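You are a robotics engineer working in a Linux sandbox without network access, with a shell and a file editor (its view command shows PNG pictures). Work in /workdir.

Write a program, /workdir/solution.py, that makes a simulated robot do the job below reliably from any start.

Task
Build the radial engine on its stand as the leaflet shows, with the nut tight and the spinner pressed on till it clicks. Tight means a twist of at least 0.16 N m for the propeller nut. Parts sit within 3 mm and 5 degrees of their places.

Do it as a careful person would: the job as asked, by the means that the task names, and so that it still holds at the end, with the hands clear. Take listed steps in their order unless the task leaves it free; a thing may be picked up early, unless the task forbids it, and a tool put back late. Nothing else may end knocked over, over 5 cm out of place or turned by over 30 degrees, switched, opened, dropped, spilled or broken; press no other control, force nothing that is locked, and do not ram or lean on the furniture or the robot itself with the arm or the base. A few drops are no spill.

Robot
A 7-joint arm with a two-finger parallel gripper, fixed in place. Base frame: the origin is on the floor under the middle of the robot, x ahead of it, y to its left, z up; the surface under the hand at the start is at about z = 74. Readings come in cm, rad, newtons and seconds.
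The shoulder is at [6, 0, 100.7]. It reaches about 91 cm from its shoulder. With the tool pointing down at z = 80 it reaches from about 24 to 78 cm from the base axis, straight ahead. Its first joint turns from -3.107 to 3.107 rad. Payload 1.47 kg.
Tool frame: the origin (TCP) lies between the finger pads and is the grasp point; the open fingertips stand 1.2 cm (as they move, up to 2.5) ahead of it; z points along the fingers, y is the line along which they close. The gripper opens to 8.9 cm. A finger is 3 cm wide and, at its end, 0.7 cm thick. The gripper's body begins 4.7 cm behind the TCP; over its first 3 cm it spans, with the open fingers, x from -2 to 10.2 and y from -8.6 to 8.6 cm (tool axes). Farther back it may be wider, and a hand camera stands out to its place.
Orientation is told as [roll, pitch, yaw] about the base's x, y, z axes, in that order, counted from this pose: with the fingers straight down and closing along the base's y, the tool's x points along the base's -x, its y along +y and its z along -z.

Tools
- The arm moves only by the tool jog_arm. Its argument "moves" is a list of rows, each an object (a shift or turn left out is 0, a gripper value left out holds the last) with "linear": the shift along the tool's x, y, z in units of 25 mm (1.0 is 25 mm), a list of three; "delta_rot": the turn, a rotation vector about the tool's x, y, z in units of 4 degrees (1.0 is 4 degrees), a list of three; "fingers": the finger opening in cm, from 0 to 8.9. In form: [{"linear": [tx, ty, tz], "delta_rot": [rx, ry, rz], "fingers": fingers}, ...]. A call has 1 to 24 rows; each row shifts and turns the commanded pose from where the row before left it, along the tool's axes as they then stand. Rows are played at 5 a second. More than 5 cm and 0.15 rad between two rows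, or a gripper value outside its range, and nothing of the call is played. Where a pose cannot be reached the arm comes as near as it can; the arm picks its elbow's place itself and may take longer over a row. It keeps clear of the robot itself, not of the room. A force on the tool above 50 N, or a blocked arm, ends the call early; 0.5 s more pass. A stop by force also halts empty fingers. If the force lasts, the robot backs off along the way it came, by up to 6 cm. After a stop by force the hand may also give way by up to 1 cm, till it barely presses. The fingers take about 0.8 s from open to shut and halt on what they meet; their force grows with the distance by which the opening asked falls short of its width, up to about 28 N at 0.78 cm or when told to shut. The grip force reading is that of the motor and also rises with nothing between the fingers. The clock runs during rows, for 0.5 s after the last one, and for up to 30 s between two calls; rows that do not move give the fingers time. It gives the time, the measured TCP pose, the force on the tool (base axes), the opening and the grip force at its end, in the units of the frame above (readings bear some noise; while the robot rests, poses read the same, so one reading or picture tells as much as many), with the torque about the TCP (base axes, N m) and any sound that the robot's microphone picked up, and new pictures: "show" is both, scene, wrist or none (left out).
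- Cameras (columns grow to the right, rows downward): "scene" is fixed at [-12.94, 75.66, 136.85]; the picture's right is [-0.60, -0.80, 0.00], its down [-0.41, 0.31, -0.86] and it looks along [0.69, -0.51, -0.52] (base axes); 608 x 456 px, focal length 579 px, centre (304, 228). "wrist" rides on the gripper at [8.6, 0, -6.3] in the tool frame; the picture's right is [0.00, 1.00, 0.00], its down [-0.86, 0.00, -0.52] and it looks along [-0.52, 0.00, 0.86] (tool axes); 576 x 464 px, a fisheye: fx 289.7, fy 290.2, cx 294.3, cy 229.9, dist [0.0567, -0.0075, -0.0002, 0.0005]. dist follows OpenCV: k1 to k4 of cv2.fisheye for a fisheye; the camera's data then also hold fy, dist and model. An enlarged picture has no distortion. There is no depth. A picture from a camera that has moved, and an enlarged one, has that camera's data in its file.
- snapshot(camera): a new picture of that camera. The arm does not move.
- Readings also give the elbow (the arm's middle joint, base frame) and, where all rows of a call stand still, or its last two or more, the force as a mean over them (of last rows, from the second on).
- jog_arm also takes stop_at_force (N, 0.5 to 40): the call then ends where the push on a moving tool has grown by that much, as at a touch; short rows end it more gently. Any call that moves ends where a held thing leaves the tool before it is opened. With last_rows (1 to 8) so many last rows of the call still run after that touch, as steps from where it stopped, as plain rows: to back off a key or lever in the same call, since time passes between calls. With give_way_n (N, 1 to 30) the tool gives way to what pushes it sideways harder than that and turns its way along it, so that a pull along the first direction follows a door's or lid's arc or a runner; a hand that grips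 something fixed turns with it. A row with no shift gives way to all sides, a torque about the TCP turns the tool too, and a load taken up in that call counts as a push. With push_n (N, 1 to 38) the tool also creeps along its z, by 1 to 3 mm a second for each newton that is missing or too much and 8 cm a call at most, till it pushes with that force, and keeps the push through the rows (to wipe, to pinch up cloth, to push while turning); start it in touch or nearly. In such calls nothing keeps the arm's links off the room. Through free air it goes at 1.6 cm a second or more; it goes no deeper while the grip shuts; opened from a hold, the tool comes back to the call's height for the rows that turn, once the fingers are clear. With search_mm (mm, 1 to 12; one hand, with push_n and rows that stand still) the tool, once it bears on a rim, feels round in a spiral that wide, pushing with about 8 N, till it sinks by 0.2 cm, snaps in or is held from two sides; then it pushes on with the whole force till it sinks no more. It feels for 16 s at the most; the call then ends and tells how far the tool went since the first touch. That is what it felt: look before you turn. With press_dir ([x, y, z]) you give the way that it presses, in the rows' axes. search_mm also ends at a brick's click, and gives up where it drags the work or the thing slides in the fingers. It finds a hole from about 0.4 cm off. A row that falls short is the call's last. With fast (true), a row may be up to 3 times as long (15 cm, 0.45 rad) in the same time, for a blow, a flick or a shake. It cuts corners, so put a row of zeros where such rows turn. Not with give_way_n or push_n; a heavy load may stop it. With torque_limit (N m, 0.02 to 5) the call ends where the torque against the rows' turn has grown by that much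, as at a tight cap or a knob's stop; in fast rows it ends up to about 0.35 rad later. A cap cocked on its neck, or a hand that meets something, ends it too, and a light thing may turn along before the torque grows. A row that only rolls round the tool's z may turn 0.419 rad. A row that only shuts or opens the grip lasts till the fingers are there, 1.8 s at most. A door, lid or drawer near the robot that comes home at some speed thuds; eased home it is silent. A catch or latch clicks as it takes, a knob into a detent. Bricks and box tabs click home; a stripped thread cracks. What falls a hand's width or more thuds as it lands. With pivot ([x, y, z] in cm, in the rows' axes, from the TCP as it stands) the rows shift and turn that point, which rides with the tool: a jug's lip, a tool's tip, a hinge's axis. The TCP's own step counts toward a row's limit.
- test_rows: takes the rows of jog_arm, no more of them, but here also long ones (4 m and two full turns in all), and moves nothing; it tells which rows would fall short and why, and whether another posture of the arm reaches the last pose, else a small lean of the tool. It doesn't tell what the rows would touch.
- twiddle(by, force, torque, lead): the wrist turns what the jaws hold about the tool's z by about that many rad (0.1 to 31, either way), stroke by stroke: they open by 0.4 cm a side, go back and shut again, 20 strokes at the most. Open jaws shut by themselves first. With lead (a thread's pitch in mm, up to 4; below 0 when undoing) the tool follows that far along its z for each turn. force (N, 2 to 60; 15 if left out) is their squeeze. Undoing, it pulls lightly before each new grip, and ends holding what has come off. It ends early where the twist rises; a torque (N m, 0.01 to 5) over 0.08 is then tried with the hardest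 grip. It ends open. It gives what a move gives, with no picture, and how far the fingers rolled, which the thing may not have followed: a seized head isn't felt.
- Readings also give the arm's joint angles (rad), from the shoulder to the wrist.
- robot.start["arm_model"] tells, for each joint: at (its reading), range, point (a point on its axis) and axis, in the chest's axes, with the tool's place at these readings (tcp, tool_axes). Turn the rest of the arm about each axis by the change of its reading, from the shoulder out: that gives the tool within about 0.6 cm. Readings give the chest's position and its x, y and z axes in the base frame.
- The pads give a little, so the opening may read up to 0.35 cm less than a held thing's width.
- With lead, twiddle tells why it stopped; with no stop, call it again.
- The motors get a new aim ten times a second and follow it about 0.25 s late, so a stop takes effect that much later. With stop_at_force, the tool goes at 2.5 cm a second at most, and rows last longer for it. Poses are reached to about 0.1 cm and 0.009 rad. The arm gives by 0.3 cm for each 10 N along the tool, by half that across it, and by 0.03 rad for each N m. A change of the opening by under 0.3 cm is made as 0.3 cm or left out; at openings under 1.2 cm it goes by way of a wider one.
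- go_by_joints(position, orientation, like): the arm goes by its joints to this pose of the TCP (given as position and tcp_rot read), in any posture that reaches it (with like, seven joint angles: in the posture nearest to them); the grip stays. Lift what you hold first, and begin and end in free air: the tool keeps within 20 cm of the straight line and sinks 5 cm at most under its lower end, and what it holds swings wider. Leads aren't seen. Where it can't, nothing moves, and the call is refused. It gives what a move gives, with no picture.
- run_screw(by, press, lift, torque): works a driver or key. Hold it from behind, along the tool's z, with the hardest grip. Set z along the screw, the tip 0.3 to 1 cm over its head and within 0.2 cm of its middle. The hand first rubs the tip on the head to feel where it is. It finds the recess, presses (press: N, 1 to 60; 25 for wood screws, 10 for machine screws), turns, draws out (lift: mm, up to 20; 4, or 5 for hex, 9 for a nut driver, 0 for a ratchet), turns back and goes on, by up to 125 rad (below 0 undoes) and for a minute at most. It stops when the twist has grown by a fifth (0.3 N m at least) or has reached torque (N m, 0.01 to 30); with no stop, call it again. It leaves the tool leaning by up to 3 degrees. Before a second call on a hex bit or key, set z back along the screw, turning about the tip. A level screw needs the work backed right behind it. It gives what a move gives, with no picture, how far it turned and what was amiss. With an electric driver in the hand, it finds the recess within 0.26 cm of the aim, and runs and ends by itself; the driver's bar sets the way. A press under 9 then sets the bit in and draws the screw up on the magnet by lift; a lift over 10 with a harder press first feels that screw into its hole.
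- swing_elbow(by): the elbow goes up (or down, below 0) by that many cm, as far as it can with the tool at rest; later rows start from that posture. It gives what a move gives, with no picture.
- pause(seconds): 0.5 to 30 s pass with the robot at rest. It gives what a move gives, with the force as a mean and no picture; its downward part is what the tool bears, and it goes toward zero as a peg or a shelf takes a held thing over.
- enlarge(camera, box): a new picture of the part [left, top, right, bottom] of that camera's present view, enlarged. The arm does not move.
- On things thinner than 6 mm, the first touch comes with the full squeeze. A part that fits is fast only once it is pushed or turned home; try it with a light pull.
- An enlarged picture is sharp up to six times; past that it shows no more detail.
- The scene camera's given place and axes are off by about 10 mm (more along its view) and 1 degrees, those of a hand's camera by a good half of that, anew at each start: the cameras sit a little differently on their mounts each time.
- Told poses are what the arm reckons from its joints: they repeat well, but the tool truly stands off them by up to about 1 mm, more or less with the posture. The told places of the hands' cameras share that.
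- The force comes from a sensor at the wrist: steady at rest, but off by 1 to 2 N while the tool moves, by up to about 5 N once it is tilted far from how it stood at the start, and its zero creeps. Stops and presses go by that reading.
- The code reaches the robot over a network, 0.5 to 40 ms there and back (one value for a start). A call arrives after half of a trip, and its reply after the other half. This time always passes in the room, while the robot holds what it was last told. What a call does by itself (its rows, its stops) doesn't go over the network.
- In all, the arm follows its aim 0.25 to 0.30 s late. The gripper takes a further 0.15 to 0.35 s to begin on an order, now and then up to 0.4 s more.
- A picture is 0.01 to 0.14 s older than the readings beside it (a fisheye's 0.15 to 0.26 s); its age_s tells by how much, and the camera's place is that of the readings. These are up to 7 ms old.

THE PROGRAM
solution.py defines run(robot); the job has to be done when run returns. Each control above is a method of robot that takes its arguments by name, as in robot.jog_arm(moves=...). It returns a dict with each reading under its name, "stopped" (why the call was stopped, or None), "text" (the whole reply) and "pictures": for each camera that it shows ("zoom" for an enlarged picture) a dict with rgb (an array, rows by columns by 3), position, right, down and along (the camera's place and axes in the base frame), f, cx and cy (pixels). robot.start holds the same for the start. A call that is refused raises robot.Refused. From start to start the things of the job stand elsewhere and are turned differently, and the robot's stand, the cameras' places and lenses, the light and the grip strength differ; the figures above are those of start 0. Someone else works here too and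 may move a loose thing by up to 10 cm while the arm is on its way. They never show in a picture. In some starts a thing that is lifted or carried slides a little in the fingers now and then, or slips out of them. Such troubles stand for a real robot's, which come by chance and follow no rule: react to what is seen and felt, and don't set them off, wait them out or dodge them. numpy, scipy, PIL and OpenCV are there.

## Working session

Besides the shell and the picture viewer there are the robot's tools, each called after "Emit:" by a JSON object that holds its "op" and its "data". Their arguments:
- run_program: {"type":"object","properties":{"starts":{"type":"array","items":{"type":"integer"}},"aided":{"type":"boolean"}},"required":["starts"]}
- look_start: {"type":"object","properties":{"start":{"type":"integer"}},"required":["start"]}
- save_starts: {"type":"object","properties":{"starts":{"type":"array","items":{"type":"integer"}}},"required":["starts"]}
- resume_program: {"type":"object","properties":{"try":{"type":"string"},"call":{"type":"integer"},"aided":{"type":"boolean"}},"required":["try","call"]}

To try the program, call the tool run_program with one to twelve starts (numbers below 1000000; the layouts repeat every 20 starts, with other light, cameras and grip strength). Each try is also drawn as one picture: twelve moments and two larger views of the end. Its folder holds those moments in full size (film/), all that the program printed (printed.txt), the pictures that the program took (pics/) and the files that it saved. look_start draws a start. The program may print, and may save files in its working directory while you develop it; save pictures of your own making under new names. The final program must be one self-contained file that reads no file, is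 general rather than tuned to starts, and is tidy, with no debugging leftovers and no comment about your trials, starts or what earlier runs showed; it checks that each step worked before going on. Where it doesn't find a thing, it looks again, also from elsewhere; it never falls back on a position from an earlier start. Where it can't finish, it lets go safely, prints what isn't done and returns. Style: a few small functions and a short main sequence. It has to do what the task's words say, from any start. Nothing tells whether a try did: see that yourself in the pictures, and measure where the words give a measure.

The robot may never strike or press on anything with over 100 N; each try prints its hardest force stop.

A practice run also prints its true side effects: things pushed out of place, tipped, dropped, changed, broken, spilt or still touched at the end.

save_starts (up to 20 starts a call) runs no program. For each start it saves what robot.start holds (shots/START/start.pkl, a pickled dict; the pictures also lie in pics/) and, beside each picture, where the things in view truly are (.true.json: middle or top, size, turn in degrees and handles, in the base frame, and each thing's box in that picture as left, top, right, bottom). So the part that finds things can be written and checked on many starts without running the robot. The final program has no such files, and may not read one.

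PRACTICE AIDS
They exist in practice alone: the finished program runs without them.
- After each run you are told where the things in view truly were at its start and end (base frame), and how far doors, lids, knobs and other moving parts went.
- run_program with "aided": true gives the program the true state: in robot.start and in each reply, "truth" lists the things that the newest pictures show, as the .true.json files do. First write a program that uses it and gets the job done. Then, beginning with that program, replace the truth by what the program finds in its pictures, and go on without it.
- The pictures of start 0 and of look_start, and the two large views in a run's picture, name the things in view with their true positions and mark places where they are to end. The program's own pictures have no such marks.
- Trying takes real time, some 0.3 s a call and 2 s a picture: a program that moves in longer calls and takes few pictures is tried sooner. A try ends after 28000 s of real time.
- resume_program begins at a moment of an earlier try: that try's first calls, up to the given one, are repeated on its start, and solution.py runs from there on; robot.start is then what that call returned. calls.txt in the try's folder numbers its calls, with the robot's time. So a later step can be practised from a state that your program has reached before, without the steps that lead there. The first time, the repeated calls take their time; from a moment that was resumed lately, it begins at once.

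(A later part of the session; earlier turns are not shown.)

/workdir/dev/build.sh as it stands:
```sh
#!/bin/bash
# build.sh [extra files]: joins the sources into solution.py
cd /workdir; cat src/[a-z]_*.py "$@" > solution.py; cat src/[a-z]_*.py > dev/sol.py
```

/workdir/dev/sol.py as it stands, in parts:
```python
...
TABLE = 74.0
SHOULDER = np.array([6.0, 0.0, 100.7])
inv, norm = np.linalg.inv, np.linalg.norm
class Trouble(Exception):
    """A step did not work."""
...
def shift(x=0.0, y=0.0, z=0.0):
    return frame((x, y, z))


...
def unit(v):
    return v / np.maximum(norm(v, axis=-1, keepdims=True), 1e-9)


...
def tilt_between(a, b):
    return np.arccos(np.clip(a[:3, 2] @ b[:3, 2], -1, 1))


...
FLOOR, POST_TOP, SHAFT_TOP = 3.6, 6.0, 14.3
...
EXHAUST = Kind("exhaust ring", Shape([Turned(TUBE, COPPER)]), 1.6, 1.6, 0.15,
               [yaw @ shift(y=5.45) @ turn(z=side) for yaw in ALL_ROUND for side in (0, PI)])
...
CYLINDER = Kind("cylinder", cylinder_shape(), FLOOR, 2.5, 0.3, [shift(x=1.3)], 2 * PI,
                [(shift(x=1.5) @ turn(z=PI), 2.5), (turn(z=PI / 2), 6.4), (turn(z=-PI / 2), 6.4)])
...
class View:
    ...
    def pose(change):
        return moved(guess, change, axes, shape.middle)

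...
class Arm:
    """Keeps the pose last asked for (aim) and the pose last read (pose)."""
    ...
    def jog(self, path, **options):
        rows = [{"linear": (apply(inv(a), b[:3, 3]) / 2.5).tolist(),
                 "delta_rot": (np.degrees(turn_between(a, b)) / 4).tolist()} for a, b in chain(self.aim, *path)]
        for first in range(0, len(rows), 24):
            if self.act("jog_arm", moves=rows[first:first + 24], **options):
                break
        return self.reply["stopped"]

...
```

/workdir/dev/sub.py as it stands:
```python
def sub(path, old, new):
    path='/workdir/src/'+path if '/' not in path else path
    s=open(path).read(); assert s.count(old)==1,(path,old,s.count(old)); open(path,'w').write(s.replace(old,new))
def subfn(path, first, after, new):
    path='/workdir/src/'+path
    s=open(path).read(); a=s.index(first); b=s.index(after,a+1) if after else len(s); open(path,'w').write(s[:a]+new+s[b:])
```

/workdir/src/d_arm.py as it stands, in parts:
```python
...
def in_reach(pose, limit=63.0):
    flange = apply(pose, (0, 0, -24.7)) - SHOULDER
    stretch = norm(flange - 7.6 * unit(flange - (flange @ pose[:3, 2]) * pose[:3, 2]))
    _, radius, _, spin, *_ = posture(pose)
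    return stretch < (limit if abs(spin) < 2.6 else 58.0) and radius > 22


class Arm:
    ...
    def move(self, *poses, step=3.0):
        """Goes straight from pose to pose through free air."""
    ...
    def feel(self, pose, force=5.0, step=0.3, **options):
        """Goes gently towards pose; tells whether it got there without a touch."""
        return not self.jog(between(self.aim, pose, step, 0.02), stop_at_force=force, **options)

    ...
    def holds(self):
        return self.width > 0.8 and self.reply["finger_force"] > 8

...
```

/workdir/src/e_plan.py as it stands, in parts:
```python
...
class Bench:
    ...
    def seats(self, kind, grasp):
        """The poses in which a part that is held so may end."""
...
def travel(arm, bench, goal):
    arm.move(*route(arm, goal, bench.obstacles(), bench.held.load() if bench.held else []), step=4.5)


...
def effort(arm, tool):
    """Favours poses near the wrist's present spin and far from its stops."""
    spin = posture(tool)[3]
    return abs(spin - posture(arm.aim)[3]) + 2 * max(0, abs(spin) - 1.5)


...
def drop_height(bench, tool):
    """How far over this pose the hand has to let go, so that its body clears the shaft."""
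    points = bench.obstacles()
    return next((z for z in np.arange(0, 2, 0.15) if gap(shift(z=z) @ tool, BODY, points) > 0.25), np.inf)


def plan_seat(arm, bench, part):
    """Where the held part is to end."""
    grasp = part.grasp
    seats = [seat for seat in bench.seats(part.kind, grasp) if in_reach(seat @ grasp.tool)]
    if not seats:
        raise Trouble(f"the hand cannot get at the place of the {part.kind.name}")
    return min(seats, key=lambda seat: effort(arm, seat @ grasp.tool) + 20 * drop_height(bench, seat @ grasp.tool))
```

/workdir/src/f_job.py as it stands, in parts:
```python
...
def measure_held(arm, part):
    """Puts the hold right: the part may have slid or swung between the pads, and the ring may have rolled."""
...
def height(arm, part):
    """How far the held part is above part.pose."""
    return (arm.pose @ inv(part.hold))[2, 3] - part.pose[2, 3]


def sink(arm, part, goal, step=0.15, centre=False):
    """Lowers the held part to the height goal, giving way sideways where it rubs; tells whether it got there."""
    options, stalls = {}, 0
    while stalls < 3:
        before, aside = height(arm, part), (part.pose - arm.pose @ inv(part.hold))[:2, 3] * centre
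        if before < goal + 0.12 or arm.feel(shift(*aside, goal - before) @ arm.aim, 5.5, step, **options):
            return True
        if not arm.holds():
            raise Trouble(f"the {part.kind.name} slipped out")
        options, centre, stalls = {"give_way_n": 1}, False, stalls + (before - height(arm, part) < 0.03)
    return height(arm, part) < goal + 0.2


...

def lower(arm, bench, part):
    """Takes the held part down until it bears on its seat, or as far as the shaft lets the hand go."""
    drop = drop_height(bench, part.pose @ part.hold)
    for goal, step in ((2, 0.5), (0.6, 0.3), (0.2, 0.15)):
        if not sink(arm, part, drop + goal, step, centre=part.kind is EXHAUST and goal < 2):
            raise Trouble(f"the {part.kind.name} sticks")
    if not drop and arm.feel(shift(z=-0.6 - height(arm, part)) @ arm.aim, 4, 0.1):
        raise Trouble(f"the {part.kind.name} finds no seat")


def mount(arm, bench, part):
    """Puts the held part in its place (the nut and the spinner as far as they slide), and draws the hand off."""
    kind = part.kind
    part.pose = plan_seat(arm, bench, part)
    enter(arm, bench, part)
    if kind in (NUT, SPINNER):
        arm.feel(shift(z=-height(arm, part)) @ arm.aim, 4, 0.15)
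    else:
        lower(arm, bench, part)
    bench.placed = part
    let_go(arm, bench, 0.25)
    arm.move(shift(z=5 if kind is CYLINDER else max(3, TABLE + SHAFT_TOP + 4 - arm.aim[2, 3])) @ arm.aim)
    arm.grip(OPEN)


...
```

```bash
cd /workdir/dev; python3 - <<'E'
from sub import *
subfn('f_job.py','def sink(','def lower(','''def sink(arm, part, goal, step=0.15, pushes=8, centre=False):
    """Lowers the held part to the height goal, giving way sideways where it rubs; tells whether it got there."""
    options, stalls = {}, 0
    for _ in range(pushes):
        before, aside = height(arm, part), (part.pose - arm.pose @ inv(part.hold))[:2, 3] * centre
        if before < goal + 0.12 or arm.feel(shift(*aside, goal - before) @ arm.aim, 5.5, step, **options):
            return True
        if not arm.holds():
            raise Trouble(f"the {part.kind.name} slipped out")
        options, centre, stalls = {"give_way_n": 1}, False, stalls + (before - height(arm, part) < 0.03)
        if stalls == 3:
            break
    return height(arm, part) < goal + 0.2


def lead_in(part):
    """How far beside its place a part is led in: the ring and the cylinders keep away from the crankcase."""
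    if part.kind is CYLINDER:
        return (0.07 * part.pose[:3, 0] + 0.05 * unit(SHOULDER - part.pose[:3, 3]))[:2]
    return -2 * (part.pose @ part.hold)[:2, 2] * (part.kind is EXHAUST)


def enter(arm, bench, part):
    """Brings the held part over its place, and a little way on to the shaft or into the slot."""
    def over(height, nudge=(0, 0)):
        return shift(*(nudge + aside), height) @ part.pose @ part.hold

    aside, planned = lead_in(part), part.pose @ part.hold
    rim = (POST_TOP if part.kind is CYLINDER else SHAFT_TOP) - part.kind.seat
    travel(arm, bench, over(rim + 1.5))
    for nudge in [(0, 0)] * 2 + [(0.15 * np.cos(a), 0.15 * np.sin(a)) for a in np.arange(6) * 2.4]:
        measure_held(arm, part)
        tool = part.pose @ part.hold
        if tilt_between(tool, planned) > 0.15 or drop_height(bench, tool) > drop_height(bench, planned) + 0.4:
            raise Trouble(f"the {part.kind.name} has slid in the fingers")
        arm.move(over(rim + 0.8, nudge))
        arm.move(over(rim + 0.3, nudge))
        if sink(arm, part, max(rim - 0.9, 0.3), pushes=4):
            return
        arm.move(shift(z=rim + 0.5 - height(arm, part)) @ arm.aim, over(rim + 1.5), step=0.5)
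    raise Trouble(f"the {part.kind.name} does not go in")


''')
sub('f_job.py','''    arm.move(shift(z=5 if kind is CYLINDER else max(3, TABLE + SHAFT_TOP + 4 - arm.aim[2, 3])) @ arm.aim)
''','''    arm.feel(shift(z=5 if kind is CYLINDER else max(3, TABLE + SHAFT_TOP + 4 - arm.aim[2, 3])) @ arm.aim, 15, 0.5)
''')
subfn('e_plan.py','def plan_seat(',None,'''def plan_seat(arm, bench, part):
    """Where the held part is to end."""
    def cost(seat):
        tool = seat @ part.grasp.tool
        return not in_reach(tool), effort(arm, tool) + 20 * drop_height(bench, tool)

    return min(bench.seats(part.kind, part.grasp), key=cost)


''')
E
cd ..; bash dev/build.sh; grep -n "def feel" -A4 src/d_arm.py; grep -h "STOP" runs/02[127]_*/log.txt | sed 's/.*STOP//' | cut -c1-70 | sed 's/[0-9.-]\+/N/g' | sort | uniq -c | sort -rn | head
```

```text
91:    def feel(self, pose, force=5.0, step=0.3, **options):
92-        """Goes gently towards pose; tells whether it got there without a touch."""
93-        return not self.jog(between(self.aim, pose, step, 0.02), stop_at_force=force, **options)
94-
95-    def grip(self, width):
     23  twiddle the twist at the wrist rose to the torque asked for [N, N
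      7  jog_arm stopped in row N: the held thing left the tool; the commanded
      1  jog_arm stopped in row N: the held thing left the tool; the commande
      1  jog_arm stopped in row N: the force on the tool passed its limit at N
      1  jog_arm stopped in row N: the force on the tool passed its limit at 
```

Emit:
{"op": "run_program", "data": {"starts": [42,43]}}

```text
start 42: the program ran to its end; ended at 1559 s after 805 calls; force stops 0; side effects: none; picture: runs/032_start42/film.png
truly, at the start (base frame, cm): exhaust ring middle [57.3, 9.5, 74.7], turned -89.0 degrees; cam gear middle [38.7, -17.9, 75.7], turned -90.0 degrees; nose case middle [60.8, -19.0, 75.5], turned 32.0 degrees; ignition ring middle [61.2, -1.8, 74.5], turned -88.0 degrees; drive washer middle [48.6, -12.9, 74.5], turned -17.0 degrees; two-blade propeller middle [62.6, 55.5, 74.6], turned 9.0 degrees; pressure washer middle [47.9, -6.8, 74.4], turned 170.0 degrees; engine cylinder middle [63.8, 20.0, 75.2], turned -149.0 degrees; engine cylinder middle [64.5, 39.7, 75.2], turned -54.0 degrees; engine cylinder middle [43.7, 51.1, 75.2], turned 105.0 degrees; engine cylinder middle [41.8, 61.5, 75.2], turned -30.0 degrees; engine cylinder middle [53.4, 37.1, 75.2], turned 141.0 degrees; engine cylinder middle [40.0, 42.2, 75.2], turned 180.0 degrees; engine cylinder middle [52.8, 67.9, 75.2], turned 32.0 degrees; propeller nut middle [38.8, 20.0, 74.5], turned -105.0 degrees; spinner middle [38.7, 14.3, 75.4], turned -153.0 degrees
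truly, at the end (base frame, cm): exhaust ring middle [52.1, 25.0, 76.3], turned -53.0 degrees; nose case middle [52.0, 25.0, 81.5], turned 75.0 degrees; ignition ring middle [52.0, 25.0, 81.3], turned -60.0 degrees; drive washer middle [52.0, 25.0, 83.5], turned 28.0 degrees; two-blade propeller middle [52.0, 25.0, 84.6], turned 90.0 degrees; pressure washer middle [52.0, 25.1, 85.7], turned -145.0 degrees; engine cylinder middle [55.6, 20.5, 78.7], turned -51.0 degrees; engine cylinder middle [46.8, 27.5, 78.7], turned 154.0 degrees; engine cylinder middle [57.8, 25.0, 78.7], turned 0.0 degrees; engine cylinder middle [50.7, 19.4, 78.7], turned -103.0 degrees; engine cylinder middle [50.7, 30.7, 78.7], turned 103.0 degrees; engine cylinder middle [55.6, 29.6, 78.7], turned 51.0 degrees; engine cylinder middle [46.8, 22.5, 78.7], turned -154.0 degrees; propeller nut middle [52.0, 25.0, 86.7], turned -105.0 degrees; spinner middle [52.0, 25.0, 88.8], turned -152.0 degrees; crankcase stand middle [52.0, 25.0, 81.1], turned -90.0 degrees
Trouble: the spinner does not click
Trouble: the spinner does not click
Trouble: the spinner does not click
Trouble: the spinner does not click
The engine is built.

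start 43: the program ran to its end; ended at 978 s after 505 calls; force stops 0; side effects: none; picture: runs/032_start43/film.png
truly, at the start (base frame, cm): exhaust ring middle [42.3, 36.3, 74.7], turned -42.0 degrees; cam gear middle [11.3, 42.5, 75.7], turned 98.0 degrees; nose case middle [27.8, 30.4, 75.5], turned -41.0 degrees; ignition ring middle [57.7, 10.7, 74.5], turned -30.0 degrees; drive washer middle [40.6, 21.2, 74.5], turned -176.0 degrees; two-blade propeller middle [14.4, 79.4, 74.6], turned 139.0 degrees; pressure washer middle [63.6, 25.3, 74.4], turned -126.0 degrees; engine cylinder middle [27.5, 63.3, 75.2], turned 79.0 degrees; engine cylinder middle [16.5, 36.9, 75.2], turned 122.0 degrees; engine cylinder middle [9.1, 68.0, 75.2], turned 28.0 degrees; engine cylinder middle [9.5, 52.6, 75.2], turned 73.0 degrees; engine cylinder middle [6.1, 58.8, 75.2], turned -145.0 degrees; engine cylinder middle [-1.6, 64.8, 75.2], turned 85.0 degrees; engine cylinder middle [1.6, 77.1, 75.2], turned -28.0 degrees; propeller nut middle [42.1, 14.8, 74.5], turned 96.0 degrees; spinner middle [49.0, 45.6, 75.4], turned 87.0 degrees
truly, at the end (base frame, cm): exhaust ring middle [26.3, 47.4, 76.3], turned -16.0 degrees; nose case middle [26.2, 47.4, 81.5], turned -29.0 degrees; ignition ring middle [26.2, 47.4, 81.3], turned 31.0 degrees; drive washer middle [26.2, 47.4, 83.5], turned -150.0 degrees; two-blade propeller middle [26.1, 47.4, 84.6], turned 135.0 degrees; pressure washer middle [26.2, 47.4, 85.7], turned -81.0 degrees; engine cylinder middle [30.3, 51.5, 78.7], turned 45.0 degrees; engine cylinder middle [25.5, 53.1, 78.7], turned 96.0 degrees; engine cylinder middle [29.3, 42.5, 78.7], turned -58.0 degrees; engine cylinder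 middle [31.9, 46.7, 78.7], turned -6.0 degrees; engine cylinder middle [21.3, 50.4, 78.7], turned 148.0 degrees; engine cylinder middle [20.7, 45.5, 78.7], turned -161.0 degrees; engine cylinder middle [24.3, 41.9, 78.7], turned -109.0 degrees; propeller nut middle [26.2, 47.4, 86.7], turned 142.0 degrees; spinner middle [26.2, 47.4, 88.8], turned 103.0 degrees; crankcase stand middle [26.2, 47.4, 81.1], turned -45.0 degrees
The engine is built.
```

```bash
cd /workdir; ls runs/032_start42; grep -n "" runs/032_start42/calls.txt | sed -n 500,570p | cut -c1-220
```

```text
calls.txt
film
film.png
pics
printed.txt
solution.py
500:500 1001.0 s enlarge
501:501 1002.1 s jog_arm
502:502 1002.9 s jog_arm
503:503 1004.0 s jog_arm
504:504 1006.8 s jog_arm
505:505 1007.9 s jog_arm
506:506 1009.8 s jog_arm
507:507 1013.1 s jog_arm
508:508 1014.6 s pause
509:509 1014.6 s enlarge
510:510 1015.7 s jog_arm
511:511 1016.7 s jog_arm
512:512 1018.7 s jog_arm
513:513 1019.8 s jog_arm
514:514 1021.1 s jog_arm
515:515 1022.2 s jog_arm
516:516 1023.5 s jog_arm
517:517 1025.5 s jog_arm
518:518 1026.8 s jog_arm
519:519 1028.6 s jog_arm
520:520 1030.3 s jog_arm
521:521 1031.2 s jog_arm
522:522 1032.0 s jog_arm
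523:523 1032.7 s jog_arm
524:524 1033.5 s jog_arm
525:525 1034.2 s jog_arm
526:526 1034.9 s jog_arm
527:527 1035.7 s jog_arm
528:528 1036.4 s jog_arm
529:529 1037.2 s jog_arm
530:530 1037.9 s jog_arm
531:531 1038.6 s jog_arm
532:532 1039.4 s jog_arm
533:533 1040.1 s jog_arm
534:534 1040.8 s jog_arm
535:535 1041.6 s jog_arm
536:536 1042.3 s jog_arm
537:537 1043.1 s jog_arm
538:538 1043.8 s jog_arm
539:539 1044.5 s jog_arm
540:540 1045.3 s jog_arm
541:541 1046.4 s jog_arm
542:542 1047.4 s jog_arm
543:543 1048.9 s jog_arm
544:544 1049.8 s swing_elbow
545:545 1050.5 s jog_arm
546:546 1051.8 s jog_arm
547:547 1054.6 s jog_arm
548:548 1058.5 s jog_arm
549:549 1063.9 s jog_arm
550:550 1065.0 s jog_arm
551:551 1066.5 s pause
552:552 1066.5 s snapshot
553:553 1069.9 s jog_arm
554:554 1071.4 s pause
555:555 1071.4 s snapshot
556:556 1074.8 s jog_arm
557:557 1076.3 s pause
558:558 1076.3 s snapshot
559:559 1079.7 s jog_arm
560:560 1081.2 s pause
561:561 1081.2 s snapshot
562:562 1084.5 s jog_arm
563:563 1086.1 s pause
564:564 1086.1 s snapshot
565:565 1089.4 s jog_arm
566:566 1090.9 s pause
567:567 1091.0 s snapshot
568:568 1096.3 s jog_arm
569:569 1097.7 s jog_arm
570:570 1099.2 s pause
```

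```bash
cd /workdir; cat > dev/x6.py <<'E'
def run(robot):
    print(robot.start['position'], robot.start['tcp_rot'], robot.start['force'], robot.start['grip_width'])
    for i in range(26):
        r = robot.jog_arm(moves=[{"linear": [0, 0, 0.06]}])
        print(i, r['position'], r['tcp_rot'], r['force'], r['moment'], r['stopped'], 'heard' in r['text'])
        if 'heard' in r['text'] or r['stopped']: print(r['text']); break
    robot.snapshot(camera='wrist'); robot.snapshot(camera='scene')
E
bash dev/build.sh dev/x6.py
```

```text
(no output)
```

Emit:
{"op": "resume_program", "data": {"try": "runs/032_start42", "call": 521}}

```text
start 42: the program ran to its end; ended at 1039 s after 12 calls; force stops 0; side effects: rad spinner is still touched; picture: runs/033_start42/film.png
truly, at the start (base frame, cm): exhaust ring middle [57.3, 9.5, 74.7], turned -89.0 degrees; cam gear middle [38.7, -17.9, 75.7], turned -90.0 degrees; nose case middle [60.8, -19.0, 75.5], turned 32.0 degrees; ignition ring middle [61.2, -1.8, 74.5], turned -88.0 degrees; drive washer middle [48.6, -12.9, 74.5], turned -17.0 degrees; two-blade propeller middle [62.6, 55.5, 74.6], turned 9.0 degrees; pressure washer middle [47.9, -6.8, 74.4], turned 170.0 degrees; engine cylinder middle [63.8, 20.0, 75.2], turned -149.0 degrees; engine cylinder middle [64.5, 39.7, 75.2], turned -54.0 degrees; engine cylinder middle [43.7, 51.1, 75.2], turned 105.0 degrees; engine cylinder middle [41.8, 61.5, 75.2], turned -30.0 degrees; engine cylinder middle [53.4, 37.1, 75.2], turned 141.0 degrees; engine cylinder middle [40.0, 42.2, 75.2], turned 180.0 degrees; engine cylinder middle [52.8, 67.9, 75.2], turned 32.0 degrees; propeller nut middle [38.8, 20.0, 74.5], turned -105.0 degrees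; spinner middle [38.7, 14.3, 75.4], turned -153.0 degrees
truly, at the end (base frame, cm): exhaust ring middle [52.1, 25.0, 76.3], turned -53.0 degrees; nose case middle [52.0, 25.0, 81.5], turned 75.0 degrees; ignition ring middle [52.0, 25.0, 81.3], turned -60.0 degrees; drive washer middle [52.0, 25.0, 83.5], turned 28.0 degrees; two-blade propeller middle [52.0, 25.0, 84.6], turned 90.0 degrees; pressure washer middle [52.0, 25.1, 85.7], turned -145.0 degrees; engine cylinder middle [55.6, 20.5, 78.7], turned -51.0 degrees; engine cylinder middle [46.8, 27.5, 78.7], turned 154.0 degrees; engine cylinder middle [57.8, 25.0, 78.7], turned 0.0 degrees; engine cylinder middle [50.7, 19.4, 78.7], turned -103.0 degrees; engine cylinder middle [50.7, 30.7, 78.7], turned 103.0 degrees; engine cylinder middle [55.6, 29.6, 78.7], turned 51.0 degrees; engine cylinder middle [46.8, 22.5, 78.7], turned -154.0 degrees; propeller nut middle [52.0, 25.0, 86.7], turned -105.0 degrees; spinner middle [52.1, 25.1, 88.8], turned -153.0 degrees; crankcase stand middle [52.0, 25.0, 81.1], turned -90.0 degrees
[52.2, 24.75, 93.27] [-0.002, -0.002, -2.646] [0.6, 0.7, 0.4] 0.0
0 [52.28, 24.67, 93.06] [-0.002, -0.003, -2.648] [0.3, 0.6, 0.5] [-0.1, 0.04, 0.0] None False
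1 [52.19, 24.75, 92.96] [-0.002, -0.002, -2.646] [0.5, 0.4, 0.5] [-0.06, 0.06, 0.01] None False
2 [52.24, 24.73, 92.84] [-0.002, -0.002, -2.648] [0.9, 0.2, 2.3] [-0.08, 0.04, 0.01] None False
3 [52.25, 24.73, 92.83] [-0.002, 0.0, -2.646] [0.2, -0.1, 4.2] [-0.08, 0.07, 0.01] None False
4 [52.29, 24.75, 92.82] [-0.002, 0.0, -2.646] [-0.8, -0.7, 7.1] [-0.09, 0.12, 0.01] None False
5 [52.27, 24.75, 92.82] [-0.002, 0.003, -2.648] [0.1, -0.8, 8.2] [-0.09, 0.11, 0.01] None False
6 [52.38, 24.79, 92.78] [-0.002, 0.003, -2.646] [-1.0, -1.0, 11.2] [-0.11, 0.17, 0.02] None False
7 [52.36, 24.82, 92.76] [-0.002, 0.005, -2.646] [-0.8, -0.5, 12.5] [-0.1, 0.18, 0.01] None False
8 [52.36, 24.84, 92.73] [-0.002, 0.007, -2.646] [-1.2, -0.1, 14.0] [-0.09, 0.15, 0.01] None False
9 [52.36, 24.83, 92.68] [-0.002, 0.007, -2.646] [-1.7, -1.4, 15.6] [-0.11, 0.17, 0.01] None True
clock: 1039.4
position: [52.36, 24.83, 92.68]
tcp_rot: [-0.002, 0.007, -2.646]
force: [-1.7, -1.4, 15.6]
moment: [-0.11, 0.17, 0.01]
grip_width: 0.0
finger_force: 22.5
joint angles: [0.281, 0.223, 0.227, 1.89, -0.056, 1.028, 0.035]
elbow: [16.7, 4.31, 128.1]
joints allow a turn about the tool's z of: [3.142, -3.142]
chest position: [-0.03, -0.03, 100.71]
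chest axes: [[1.0, 0.0, 0.0003], [0.0, 1.0, 0.0002], [-0.0003, -0.0002, 1.0]]
heard: snap
```

```bash
cd /workdir; cat > dev/x6.py <<'E'
def run(robot):
    print(robot.start['text'])
    robot.snapshot(camera='wrist'); robot.snapshot(camera='scene')
    print(robot.enlarge(camera='wrist', box=[200, 200, 400, 400])['text'])
E
bash dev/build.sh dev/x6.py
```

```text
(no output)
```

Emit:
{"op": "resume_program", "data": {"try": "runs/032_start42", "call": 540}}

```text
start 42: the program ran to its end; ended at 1045 s after 3 calls; force stops 0; side effects: rad spinner is still touched; picture: runs/034_start42/film.png
truly, at the start (base frame, cm): exhaust ring middle [57.3, 9.5, 74.7], turned -89.0 degrees; cam gear middle [38.7, -17.9, 75.7], turned -90.0 degrees; nose case middle [60.8, -19.0, 75.5], turned 32.0 degrees; ignition ring middle [61.2, -1.8, 74.5], turned -88.0 degrees; drive washer middle [48.6, -12.9, 74.5], turned -17.0 degrees; two-blade propeller middle [62.6, 55.5, 74.6], turned 9.0 degrees; pressure washer middle [47.9, -6.8, 74.4], turned 170.0 degrees; engine cylinder middle [63.8, 20.0, 75.2], turned -149.0 degrees; engine cylinder middle [64.5, 39.7, 75.2], turned -54.0 degrees; engine cylinder middle [43.7, 51.1, 75.2], turned 105.0 degrees; engine cylinder middle [41.8, 61.5, 75.2], turned -30.0 degrees; engine cylinder middle [53.4, 37.1, 75.2], turned 141.0 degrees; engine cylinder middle [40.0, 42.2, 75.2], turned 180.0 degrees; engine cylinder middle [52.8, 67.9, 75.2], turned 32.0 degrees; propeller nut middle [38.8, 20.0, 74.5], turned -105.0 degrees; spinner middle [38.7, 14.3, 75.4], turned -153.0 degrees
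truly, at the end (base frame, cm): exhaust ring middle [52.1, 25.0, 76.3], turned -53.0 degrees; nose case middle [52.0, 25.0, 81.5], turned 75.0 degrees; ignition ring middle [52.0, 25.0, 81.3], turned -60.0 degrees; drive washer middle [52.0, 25.0, 83.5], turned 28.0 degrees; two-blade propeller middle [52.0, 25.0, 84.6], turned 90.0 degrees; pressure washer middle [52.0, 25.1, 85.7], turned -145.0 degrees; engine cylinder middle [55.6, 20.5, 78.7], turned -51.0 degrees; engine cylinder middle [46.8, 27.5, 78.7], turned 154.0 degrees; engine cylinder middle [57.8, 25.0, 78.7], turned 0.0 degrees; engine cylinder middle [50.7, 19.4, 78.7], turned -103.0 degrees; engine cylinder middle [50.7, 30.7, 78.7], turned 103.0 degrees; engine cylinder middle [55.6, 29.6, 78.7], turned 51.0 degrees; engine cylinder middle [46.8, 22.5, 78.7], turned -154.0 degrees; propeller nut middle [52.0, 25.0, 86.7], turned -105.0 degrees; spinner middle [52.1, 25.1, 88.8], turned -153.0 degrees; crankcase stand middle [52.0, 25.0, 81.1], turned -90.0 degrees
clock: 1045.3
position: [52.42, 24.88, 92.66]
tcp_rot: [-0.002, 0.012, -2.644]
force: [-10.7, -5.9, 34.0]
moment: [-0.18, 0.45, 0.05]
grip_width: 0.0
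finger_force: 22.6
joint angles: [0.281, 0.225, 0.227, 1.89, -0.056, 1.023, 0.035]
elbow: [16.8, 4.31, 128.08]
joints allow a turn about the tool's z of: [3.142, -3.142]
chest position: [-0.08, -0.04, 100.7]
chest axes: [[1.0, 0.0, 0.0009], [0.0, 1.0, 0.0005], [-0.0009, -0.0005, 1.0]]
2.50 times; it has an f, cx and cy of its own
```

```bash
cd /workdir; awk '{print $4}' runs/032_start42/calls.txt | awk '{n++; if($1!=p){if(p)printf "%s×%d(%d) ",p,c,n-1; c=0}; c++; p=$1} END{print p,c}' | tr ' ' '\n' | awk -F'[×(]' '1' | tail -150 | grep -E "jog_arm×([5-9]|[1-9][0-9])|swing" | tr '\n' ' '; sed -n 775,805p runs/032_start42/calls.txt | tr '\n' ';'
```

```text
jog_arm×7(507) jog_arm×34(543) swing_elbow×1(544) jog_arm×6(550) jog_arm×25(608) swing_elbow×1(609) jog_arm×6(615) jog_arm×25(673) swing_elbow×1(674) jog_arm×6(680) jog_arm×24(737) swing_elbow×1(738) jog_arm×6(744) jog_arm×25(802) 775 1495.4 s jog_arm;776 1496.9 s pause;777 1496.9 s enlarge;778 1528.9 s jog_arm;779 1534.1 s jog_arm;780 1535.0 s jog_arm;781 1535.8 s jog_arm;782 1536.5 s jog_arm;783 1537.3 s jog_arm;784 1538.0 s jog_arm;785 1538.7 s jog_arm;786 1539.5 s jog_arm;787 1540.2 s jog_arm;788 1541.0 s jog_arm;789 1541.7 s jog_arm;790 1542.4 s jog_arm;791 1543.2 s jog_arm;792 1543.9 s jog_arm;793 1544.7 s jog_arm;794 1545.4 s jog_arm;795 1546.1 s jog_arm;796 1546.9 s jog_arm;797 1547.6 s jog_arm;798 1548.3 s jog_arm;799 1549.1 s jog_arm;800 1550.2 s jog_arm;801 1551.2 s jog_arm;802 1552.9 s jog_arm;803 1554.4 s pause;804 1554.4 s enlarge;805 1558.5 s jog_arm;
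```

Emit:
{"op": "resume_program", "data": {"try": "runs/032_start42", "call": 531}}

```text
start 42: the program ran to its end; ended at 1039 s after 3 calls; force stops 0; side effects: rad spinner is still touched; picture: runs/035_start42/film.png
truly, at the start (base frame, cm): exhaust ring middle [57.3, 9.5, 74.7], turned -89.0 degrees; cam gear middle [38.7, -17.9, 75.7], turned -90.0 degrees; nose case middle [60.8, -19.0, 75.5], turned 32.0 degrees; ignition ring middle [61.2, -1.8, 74.5], turned -88.0 degrees; drive washer middle [48.6, -12.9, 74.5], turned -17.0 degrees; two-blade propeller middle [62.6, 55.5, 74.6], turned 9.0 degrees; pressure washer middle [47.9, -6.8, 74.4], turned 170.0 degrees; engine cylinder middle [63.8, 20.0, 75.2], turned -149.0 degrees; engine cylinder middle [64.5, 39.7, 75.2], turned -54.0 degrees; engine cylinder middle [43.7, 51.1, 75.2], turned 105.0 degrees; engine cylinder middle [41.8, 61.5, 75.2], turned -30.0 degrees; engine cylinder middle [53.4, 37.1, 75.2], turned 141.0 degrees; engine cylinder middle [40.0, 42.2, 75.2], turned 180.0 degrees; engine cylinder middle [52.8, 67.9, 75.2], turned 32.0 degrees; propeller nut middle [38.8, 20.0, 74.5], turned -105.0 degrees; spinner middle [38.7, 14.3, 75.4], turned -153.0 degrees
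truly, at the end (base frame, cm): exhaust ring middle [52.1, 25.0, 76.3], turned -53.0 degrees; nose case middle [52.0, 25.0, 81.5], turned 75.0 degrees; ignition ring middle [52.0, 25.0, 81.3], turned -60.0 degrees; drive washer middle [52.0, 25.0, 83.5], turned 28.0 degrees; two-blade propeller middle [52.0, 25.0, 84.6], turned 90.0 degrees; pressure washer middle [52.0, 25.1, 85.7], turned -145.0 degrees; engine cylinder middle [55.6, 20.5, 78.7], turned -51.0 degrees; engine cylinder middle [46.8, 27.5, 78.7], turned 154.0 degrees; engine cylinder middle [57.8, 25.0, 78.7], turned 0.0 degrees; engine cylinder middle [50.7, 19.4, 78.7], turned -103.0 degrees; engine cylinder middle [50.7, 30.7, 78.7], turned 103.0 degrees; engine cylinder middle [55.6, 29.6, 78.7], turned 51.0 degrees; engine cylinder middle [46.8, 22.5, 78.7], turned -154.0 degrees; propeller nut middle [52.0, 25.0, 86.7], turned -105.0 degrees; spinner middle [52.1, 25.1, 88.8], turned -153.0 degrees; crankcase stand middle [52.0, 25.0, 81.1], turned -90.0 degrees
clock: 1038.6
position: [52.48, 24.87, 92.73]
tcp_rot: [-0.002, 0.009, -2.646]
force: [-0.8, -0.1, 14.2]
moment: [-0.07, 0.18, 0.01]
grip_width: 0.0
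finger_force: 22.7
joint angles: [0.281, 0.225, 0.227, 1.887, -0.056, 1.026, 0.035]
elbow: [16.7, 4.31, 128.08]
joints allow a turn about the tool's z of: [3.142, -3.142]
chest position: [-0.02, -0.02, 100.71]
chest axes: [[1.0, 0.0, 0.0003], [0.0, 1.0, 0.0001], [-0.0003, -0.0001, 1.0]]
2.50 times; it has an f, cx and cy of its own
```

```bash
cd /workdir; cat > dev/x6.py <<'E'
def run(robot):
    print(robot.start['text'].replace('\n', '; '))
E
bash dev/build.sh dev/x6.py
```

```text
(no output)
```

Emit:
{"op": "resume_program", "data": {"try": "runs/032_start42", "call": 532}}

```text
start 42: the program ran to its end; ended at 1039 s after 0 calls; force stops 0; side effects: rad spinner is still touched; picture: runs/036_start42/film.png
truly, at the start (base frame, cm): exhaust ring middle [57.3, 9.5, 74.7], turned -89.0 degrees; cam gear middle [38.7, -17.9, 75.7], turned -90.0 degrees; nose case middle [60.8, -19.0, 75.5], turned 32.0 degrees; ignition ring middle [61.2, -1.8, 74.5], turned -88.0 degrees; drive washer middle [48.6, -12.9, 74.5], turned -17.0 degrees; two-blade propeller middle [62.6, 55.5, 74.6], turned 9.0 degrees; pressure washer middle [47.9, -6.8, 74.4], turned 170.0 degrees; engine cylinder middle [63.8, 20.0, 75.2], turned -149.0 degrees; engine cylinder middle [64.5, 39.7, 75.2], turned -54.0 degrees; engine cylinder middle [43.7, 51.1, 75.2], turned 105.0 degrees; engine cylinder middle [41.8, 61.5, 75.2], turned -30.0 degrees; engine cylinder middle [53.4, 37.1, 75.2], turned 141.0 degrees; engine cylinder middle [40.0, 42.2, 75.2], turned 180.0 degrees; engine cylinder middle [52.8, 67.9, 75.2], turned 32.0 degrees; propeller nut middle [38.8, 20.0, 74.5], turned -105.0 degrees; spinner middle [38.7, 14.3, 75.4], turned -153.0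 degrees
truly, at the end (base frame, cm): exhaust ring middle [52.1, 25.0, 76.3], turned -53.0 degrees; nose case middle [52.0, 25.0, 81.5], turned 75.0 degrees; ignition ring middle [52.0, 25.0, 81.3], turned -60.0 degrees; drive washer middle [52.0, 25.0, 83.5], turned 28.0 degrees; two-blade propeller middle [52.0, 25.0, 84.6], turned 90.0 degrees; pressure washer middle [52.0, 25.1, 85.7], turned -145.0 degrees; engine cylinder middle [55.6, 20.5, 78.7], turned -51.0 degrees; engine cylinder middle [46.8, 27.5, 78.7], turned 154.0 degrees; engine cylinder middle [57.8, 25.0, 78.7], turned 0.0 degrees; engine cylinder middle [50.7, 19.4, 78.7], turned -103.0 degrees; engine cylinder middle [50.7, 30.7, 78.7], turned 103.0 degrees; engine cylinder middle [55.6, 29.6, 78.7], turned 51.0 degrees; engine cylinder middle [46.8, 22.5, 78.7], turned -154.0 degrees; propeller nut middle [52.0, 25.0, 86.7], turned -105.0 degrees; spinner middle [52.1, 25.1, 88.8], turned -153.0 degrees; crankcase stand middle [52.0, 25.0, 81.1], turned -90.0 degrees
clock: 1039.4; position: [52.42, 24.84, 92.69]; tcp_rot: [-0.002, 0.009, -2.646]; force: [-2.6, -1.3, 16.5]; moment: [-0.1, 0.2, 0.03]; grip_width: 0.0; finger_force: 22.7; joint angles: [0.281, 0.223, 0.227, 1.888, -0.056, 1.026, 0.035]; elbow: [16.7, 4.31, 128.08]; joints allow a turn about the tool's z of: [3.142, -3.142]; chest position: [-0.03, -0.03, 100.71]; chest axes: [[1.0, 0.0, 0.0004], [0.0, 1.0, 0.0002], [-0.0004, -0.0002, 1.0]]
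```

Emit:
{"op": "resume_program", "data": {"try": "runs/032_start42", "call": 799}}

```text
start 42: the program ran to its end; ended at 1549 s after 0 calls; force stops 0; side effects: rad spinner is still touched; picture: runs/037_start42/film.png
truly, at the start (base frame, cm): exhaust ring middle [57.3, 9.5, 74.7], turned -89.0 degrees; cam gear middle [38.7, -17.9, 75.7], turned -90.0 degrees; nose case middle [60.8, -19.0, 75.5], turned 32.0 degrees; ignition ring middle [61.2, -1.8, 74.5], turned -88.0 degrees; drive washer middle [48.6, -12.9, 74.5], turned -17.0 degrees; two-blade propeller middle [62.6, 55.5, 74.6], turned 9.0 degrees; pressure washer middle [47.9, -6.8, 74.4], turned 170.0 degrees; engine cylinder middle [63.8, 20.0, 75.2], turned -149.0 degrees; engine cylinder middle [64.5, 39.7, 75.2], turned -54.0 degrees; engine cylinder middle [43.7, 51.1, 75.2], turned 105.0 degrees; engine cylinder middle [41.8, 61.5, 75.2], turned -30.0 degrees; engine cylinder middle [53.4, 37.1, 75.2], turned 141.0 degrees; engine cylinder middle [40.0, 42.2, 75.2], turned 180.0 degrees; engine cylinder middle [52.8, 67.9, 75.2], turned 32.0 degrees; propeller nut middle [38.8, 20.0, 74.5], turned -105.0 degrees; spinner middle [38.7, 14.3, 75.4], turned -153.0 degrees
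truly, at the end (base frame, cm): exhaust ring middle [52.1, 25.0, 76.3], turned -53.0 degrees; nose case middle [52.0, 25.0, 81.5], turned 75.0 degrees; ignition ring middle [52.0, 25.0, 81.3], turned -60.0 degrees; drive washer middle [52.0, 25.0, 83.5], turned 28.0 degrees; two-blade propeller middle [52.0, 25.0, 84.6], turned 90.0 degrees; pressure washer middle [52.0, 25.1, 85.7], turned -145.0 degrees; engine cylinder middle [55.6, 20.5, 78.7], turned -51.0 degrees; engine cylinder middle [46.8, 27.6, 78.7], turned 154.0 degrees; engine cylinder middle [57.8, 25.0, 78.7], turned 0.0 degrees; engine cylinder middle [50.7, 19.4, 78.7], turned -103.0 degrees; engine cylinder middle [50.7, 30.7, 78.7], turned 103.0 degrees; engine cylinder middle [55.6, 29.6, 78.7], turned 51.0 degrees; engine cylinder middle [46.8, 22.5, 78.7], turned -154.0 degrees; propeller nut middle [52.0, 25.0, 86.7], turned -105.0 degrees; spinner middle [52.1, 25.1, 88.8], turned -152.0 degrees; crankcase stand middle [52.0, 25.0, 81.1], turned -90.0 degrees
clock: 1549.1; position: [52.48, 24.82, 92.65]; tcp_rot: [0.002, 0.016, -2.646]; force: [-10.1, -6.2, 35.9]; moment: [-0.12, 0.5, 0.04]; grip_width: 0.0; finger_force: 22.1; joint angles: [0.229, 0.227, 0.283, 1.892, -0.075, 1.018, 0.049]; elbow: [16.9, 4.01, 128.08]; joints allow a turn about the tool's z of: [3.142, -3.665]; chest position: [-0.08, -0.04, 100.7]; chest axes: [[1.0, 0.0, 0.0009], [0.0, 1.0, 0.0005], [-0.0009, -0.0005, 1.0]]
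```

Emit:
{"op": "resume_program", "data": {"try": "runs/032_start42", "call": 800}}

```text
start 42: the program ran to its end; ended at 1550 s after 0 calls; force stops 0; side effects: none; picture: runs/038_start42/film.png
truly, at the start (base frame, cm): exhaust ring middle [57.3, 9.5, 74.7], turned -89.0 degrees; cam gear middle [38.7, -17.9, 75.7], turned -90.0 degrees; nose case middle [60.8, -19.0, 75.5], turned 32.0 degrees; ignition ring middle [61.2, -1.8, 74.5], turned -88.0 degrees; drive washer middle [48.6, -12.9, 74.5], turned -17.0 degrees; two-blade propeller middle [62.6, 55.5, 74.6], turned 9.0 degrees; pressure washer middle [47.9, -6.8, 74.4], turned 170.0 degrees; engine cylinder middle [63.8, 20.0, 75.2], turned -149.0 degrees; engine cylinder middle [64.5, 39.7, 75.2], turned -54.0 degrees; engine cylinder middle [43.7, 51.1, 75.2], turned 105.0 degrees; engine cylinder middle [41.8, 61.5, 75.2], turned -30.0 degrees; engine cylinder middle [53.4, 37.1, 75.2], turned 141.0 degrees; engine cylinder middle [40.0, 42.2, 75.2], turned 180.0 degrees; engine cylinder middle [52.8, 67.9, 75.2], turned 32.0 degrees; propeller nut middle [38.8, 20.0, 74.5], turned -105.0 degrees; spinner middle [38.7, 14.3, 75.4], turned -153.0 degrees
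truly, at the end (base frame, cm): exhaust ring middle [52.1, 25.0, 76.3], turned -53.0 degrees; nose case middle [52.0, 25.0, 81.5], turned 75.0 degrees; ignition ring middle [52.0, 25.0, 81.3], turned -60.0 degrees; drive washer middle [52.0, 25.0, 83.5], turned 28.0 degrees; two-blade propeller middle [52.0, 25.0, 84.6], turned 90.0 degrees; pressure washer middle [52.0, 25.1, 85.7], turned -145.0 degrees; engine cylinder middle [55.6, 20.5, 78.7], turned -51.0 degrees; engine cylinder middle [46.8, 27.5, 78.7], turned 154.0 degrees; engine cylinder middle [57.8, 25.0, 78.7], turned 0.0 degrees; engine cylinder middle [50.7, 19.4, 78.7], turned -103.0 degrees; engine cylinder middle [50.7, 30.7, 78.7], turned 103.0 degrees; engine cylinder middle [55.6, 29.6, 78.7], turned 51.0 degrees; engine cylinder middle [46.8, 22.5, 78.7], turned -154.0 degrees; propeller nut middle [52.0, 25.0, 86.7], turned -105.0 degrees; spinner middle [52.0, 25.0, 88.8], turned -152.0 degrees; crankcase stand middle [52.0, 25.0, 81.1], turned -90.0 degrees
clock: 1550.2; position: [52.3, 24.72, 94.4]; tcp_rot: [0.002, 0.002, -2.646]; force: [0.8, 0.6, 0.5]; moment: [-0.08, 0.12, 0.0]; grip_width: 0.0; finger_force: 22.2; joint angles: [0.229, 0.208, 0.284, 1.861, -0.068, 1.08, 0.044]; elbow: [16.4, 3.91, 128.28]; joints allow a turn about the tool's z of: [2.967, -3.142]; chest position: [-0.0, -0.01, 100.71]; chest axes: [[1.0, 0.0, 0.0], [0.0, 1.0, 0.0], [0.0, 0.0, 1.0]]; heard: snap
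```

```bash
cd /workdir; cat > dev/x6.py <<'E'
np.set_printoptions(suppress=True, precision=2)
DIR = np.array([1.0, 0.0])
def run(robot):
    robot.start['pictures'] = robot.snapshot(camera='wrist')['pictures']
    arm = Arm(robot); ref = arm.pose[:2, 3].copy(); off = 0
    for i in range(60):
        F = arm.reply['force']
        if i < 22: off = 0.3 * (F[2] > 2 or off > 0)
        else: off -= 0.025
        down = 0.15 * (F[2] < 24) * (i < 4 or i > 6)
        arm.jog([shift(*(ref + off * DIR - arm.pose[:2, 3]) * 0.7, -down) @ arm.aim])
        print(i, round(off, 2), arm.pose[:2, 3] - ref, arm.pose[2, 3], arm.reply['force'], arm.clicked)
        if arm.clicked: break
E
bash dev/build.sh dev/x6.py
```

```text
(no output)
```

Emit:
{"op": "resume_program", "data": {"try": "runs/032_start42", "call": 521}}

```text
start 42: the program ran to its end; ended at 1042 s after 15 calls; force stops 0; side effects: rad spinner is still touched; picture: runs/039_start42/film.png
truly, at the start (base frame, cm): exhaust ring middle [57.3, 9.5, 74.7], turned -89.0 degrees; cam gear middle [38.7, -17.9, 75.7], turned -90.0 degrees; nose case middle [60.8, -19.0, 75.5], turned 32.0 degrees; ignition ring middle [61.2, -1.8, 74.5], turned -88.0 degrees; drive washer middle [48.6, -12.9, 74.5], turned -17.0 degrees; two-blade propeller middle [62.6, 55.5, 74.6], turned 9.0 degrees; pressure washer middle [47.9, -6.8, 74.4], turned 170.0 degrees; engine cylinder middle [63.8, 20.0, 75.2], turned -149.0 degrees; engine cylinder middle [64.5, 39.7, 75.2], turned -54.0 degrees; engine cylinder middle [43.7, 51.1, 75.2], turned 105.0 degrees; engine cylinder middle [41.8, 61.5, 75.2], turned -30.0 degrees; engine cylinder middle [53.4, 37.1, 75.2], turned 141.0 degrees; engine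 cylinder middle [40.0, 42.2, 75.2], turned 180.0 degrees; engine cylinder middle [52.8, 67.9, 75.2], turned 32.0 degrees; propeller nut middle [38.8, 20.0, 74.5], turned -105.0 degrees; spinner middle [38.7, 14.3, 75.4], turned -153.0 degrees
truly, at the end (base frame, cm): exhaust ring middle [52.1, 25.0, 76.3], turned -53.0 degrees; nose case middle [52.0, 25.0, 81.5], turned 75.0 degrees; ignition ring middle [52.0, 25.0, 81.3], turned -60.0 degrees; drive washer middle [52.0, 25.0, 83.5], turned 28.0 degrees; two-blade propeller middle [52.0, 25.0, 84.6], turned 90.0 degrees; pressure washer middle [52.0, 25.1, 85.7], turned -145.0 degrees; engine cylinder middle [55.6, 20.5, 78.7], turned -51.0 degrees; engine cylinder middle [46.8, 27.5, 78.7], turned 154.0 degrees; engine cylinder middle [57.8, 25.0, 78.7], turned 0.0 degrees; engine cylinder middle [50.7, 19.4, 78.7], turned -103.0 degrees; engine cylinder middle [50.7, 30.7, 78.7], turned 103.0 degrees; engine cylinder middle [55.6, 29.6, 78.7], turned 51.0 degrees; engine cylinder middle [46.8, 22.5, 78.7], turned -154.0 degrees; propeller nut middle [52.0, 25.0, 86.7], turned -105.0 degrees; spinner middle [52.1, 25.0, 88.8], turned -152.0 degrees; crankcase stand middle [52.0, 25.0, 81.1], turned -90.0 degrees
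0 0.0 [ 0.01 -0.01] 93.07 [0.4, 0.7, 0.3] False
1 0.0 [0. 0.] 92.94 [0.4, 0.5, 0.5] False
2 0.0 [0. 0.] 92.83 [0.5, 0.6, 0.6] False
3 0.0 [0.04 0.02] 92.81 [-0.3, 0.1, 3.6] False
4 0.3 [0.25 0.03] 92.81 [0.3, 1.2, 3.4] False
5 0.3 [0.25 0.02] 92.81 [0.3, 1.1, 3.6] False
6 0.3 [0.3  0.01] 92.82 [-0.6, 1.0, 4.2] False
7 0.3 [0.28 0.02] 92.81 [-0.1, 1.0, 5.1] False
8 0.3 [ 0.32 -0.01] 92.82 [-1.8, 1.1, 8.0] False
9 0.3 [0.33 0.02] 92.81 [-1.6, 0.5, 9.4] False
10 0.3 [0.35 0.04] 92.81 [-1.5, 0.4, 11.0] False
11 0.3 [0.38 0.02] 92.77 [-1.4, 0.3, 13.0] False
12 0.3 [ 0.39 -0.01] 92.75 [-0.5, 0.5, 14.3] False
13 0.3 [ 0.41 -0.04] 92.69 [-1.7, -0.4, 19.3] True
```

```bash
cd /workdir; cat > dev/x6.py <<'E'
np.set_printoptions(suppress=True, precision=2)
def tr(robot):
    T = robot.snapshot(camera='scene')['truth']
    return [(t['centre'], t.get('tilt'), t['yaw']) for t in T if t['name'] in ('spinner', 'propeller nut')]
def run(robot):
    robot.start['pictures'] = robot.snapshot(camera='wrist')['pictures']
    arm = Arm(robot); ref = np.array([52.2, 24.75])
    print([t for t in robot.snapshot(camera='scene')['truth'] if t['name'] == 'spinner'])
    def s(i): print(i, arm.pose[:2, 3] - ref, arm.pose[2, 3], arm.reply['force'], arm.clicked, tr(robot))
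    s(-1)
    for i in range(6):
        arm.jog([shift(z=-0.15) @ arm.aim]); s(i)
    for i in range(8):
        arm.jog([shift(*(ref - arm.pose[:2, 3]) * 0.5, 0) @ arm.aim]); s(i)
        if arm.clicked: break
    arm.move(shift(z=3) @ arm.aim); s(9)
E
bash dev/build.sh dev/x6.py
```

```text
(no output)
```

Emit:
{"op": "resume_program", "data": {"try": "runs/032_start42", "call": 531, "aided": true}}

```text
start 42: the program ran to its end; ended at 1048 s after 24 calls; force stops 0; side effects: none; picture: runs/040_start42/film.png
truly, at the start (base frame, cm): exhaust ring middle [57.3, 9.5, 74.7], turned -89.0 degrees; cam gear middle [38.7, -17.9, 75.7], turned -90.0 degrees; nose case middle [60.8, -19.0, 75.5], turned 32.0 degrees; ignition ring middle [61.2, -1.8, 74.5], turned -88.0 degrees; drive washer middle [48.6, -12.9, 74.5], turned -17.0 degrees; two-blade propeller middle [62.6, 55.5, 74.6], turned 9.0 degrees; pressure washer middle [47.9, -6.8, 74.4], turned 170.0 degrees; engine cylinder middle [63.8, 20.0, 75.2], turned -149.0 degrees; engine cylinder middle [64.5, 39.7, 75.2], turned -54.0 degrees; engine cylinder middle [43.7, 51.1, 75.2], turned 105.0 degrees; engine cylinder middle [41.8, 61.5, 75.2], turned -30.0 degrees; engine cylinder middle [53.4, 37.1, 75.2], turned 141.0 degrees; engine cylinder middle [40.0, 42.2, 75.2], turned 180.0 degrees; engine cylinder middle [52.8, 67.9, 75.2], turned 32.0 degrees; propeller nut middle [38.8, 20.0, 74.5], turned -105.0 degrees; spinner middle [38.7, 14.3, 75.4], turned -153.0 degrees
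truly, at the end (base frame, cm): exhaust ring middle [52.1, 25.0, 76.3], turned -53.0 degrees; nose case middle [52.0, 25.0, 81.5], turned 75.0 degrees; ignition ring middle [52.0, 25.0, 81.3], turned -60.0 degrees; drive washer middle [52.0, 25.0, 83.5], turned 28.0 degrees; two-blade propeller middle [52.0, 25.0, 84.6], turned 90.0 degrees; pressure washer middle [52.0, 25.1, 85.7], turned -145.0 degrees; engine cylinder middle [55.6, 20.5, 78.7], turned -51.0 degrees; engine cylinder middle [46.8, 27.5, 78.7], turned 154.0 degrees; engine cylinder middle [57.8, 25.0, 78.7], turned 0.0 degrees; engine cylinder middle [50.7, 19.4, 78.7], turned -103.0 degrees; engine cylinder middle [50.7, 30.7, 78.7], turned 103.0 degrees; engine cylinder middle [55.6, 29.6, 78.7], turned 51.0 degrees; engine cylinder middle [46.8, 22.5, 78.7], turned -154.0 degrees; propeller nut middle [52.0, 25.0, 86.7], turned -105.0 degrees; spinner middle [52.0, 25.0, 88.8], turned -153.0 degrees; crankcase stand middle [52.0, 25.0, 81.1], turned -90.0 degrees
[{'name': 'spinner', 'centre': [52.1, 25.1, 88.8], 'size': [2.8, 2.7, 2.9], 'yaw': -153.0, 'tilt': 7, 'foot_top_z': [87.2, 90.4]}]
-1 [0.28 0.12] 92.73 [-0.8, -0.1, 14.2] False [([52.0, 25.0, 86.7], 0, -105.0), ([52.1, 25.1, 88.8], 6, -153.0)]
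0 [0.2 0.1] 92.69 [-2.6, -1.2, 16.3] False [([52.0, 25.0, 86.7], 0, -105.0), ([52.1, 25.1, 88.8], 6, -153.0)]
1 [0.2  0.11] 92.69 [-3.4, -1.6, 17.9] False [([52.0, 25.0, 86.7], 0, -105.0), ([52.1, 25.1, 88.8], 6, -153.0)]
2 [0.2  0.12] 92.68 [-4.8, -2.5, 21.0] False [([52.0, 25.0, 86.7], 0, -105.0), ([52.1, 25.1, 88.8], 6, -153.0)]
3 [0.19 0.12] 92.68 [-5.7, -3.0, 22.9] False [([52.0, 25.0, 86.7], 0, -105.0), ([52.1, 25.1, 88.8], 6, -153.0)]
4 [0.2  0.12] 92.67 [-8.2, -3.3, 26.2] False [([52.0, 25.0, 86.7], 0, -105.0), ([52.1, 25.1, 88.8], 6, -153.0)]
5 [0.2  0.13] 92.67 [-7.9, -4.4, 27.7] False [([52.0, 25.0, 86.7], 0, -105.0), ([52.1, 25.1, 88.8], 6, -153.0)]
0 [0.19 0.12] 92.67 [-6.2, -3.0, 27.0] False [([52.0, 25.0, 86.7], 0, -105.0), ([52.1, 25.1, 88.8], 6, -153.0)]
1 [0.19 0.11] 92.67 [-4.2, -1.5, 26.3] False [([52.0, 25.0, 86.7], 0, -105.0), ([52.1, 25.1, 88.8], 6, -153.0)]
2 [0.15 0.11] 92.67 [-1.8, -0.3, 25.8] True [([52.0, 25.0, 86.7], 0, -105.0), ([52.1, 25.1, 88.8], 5, -153.0)]
9 [0.14 0.1 ] 95.63 [0.5, 0.4, 0.3] True [([52.0, 25.0, 86.7], 0, -105.0), ([52.0, 25.0, 88.8], 0, -153.0)]
```

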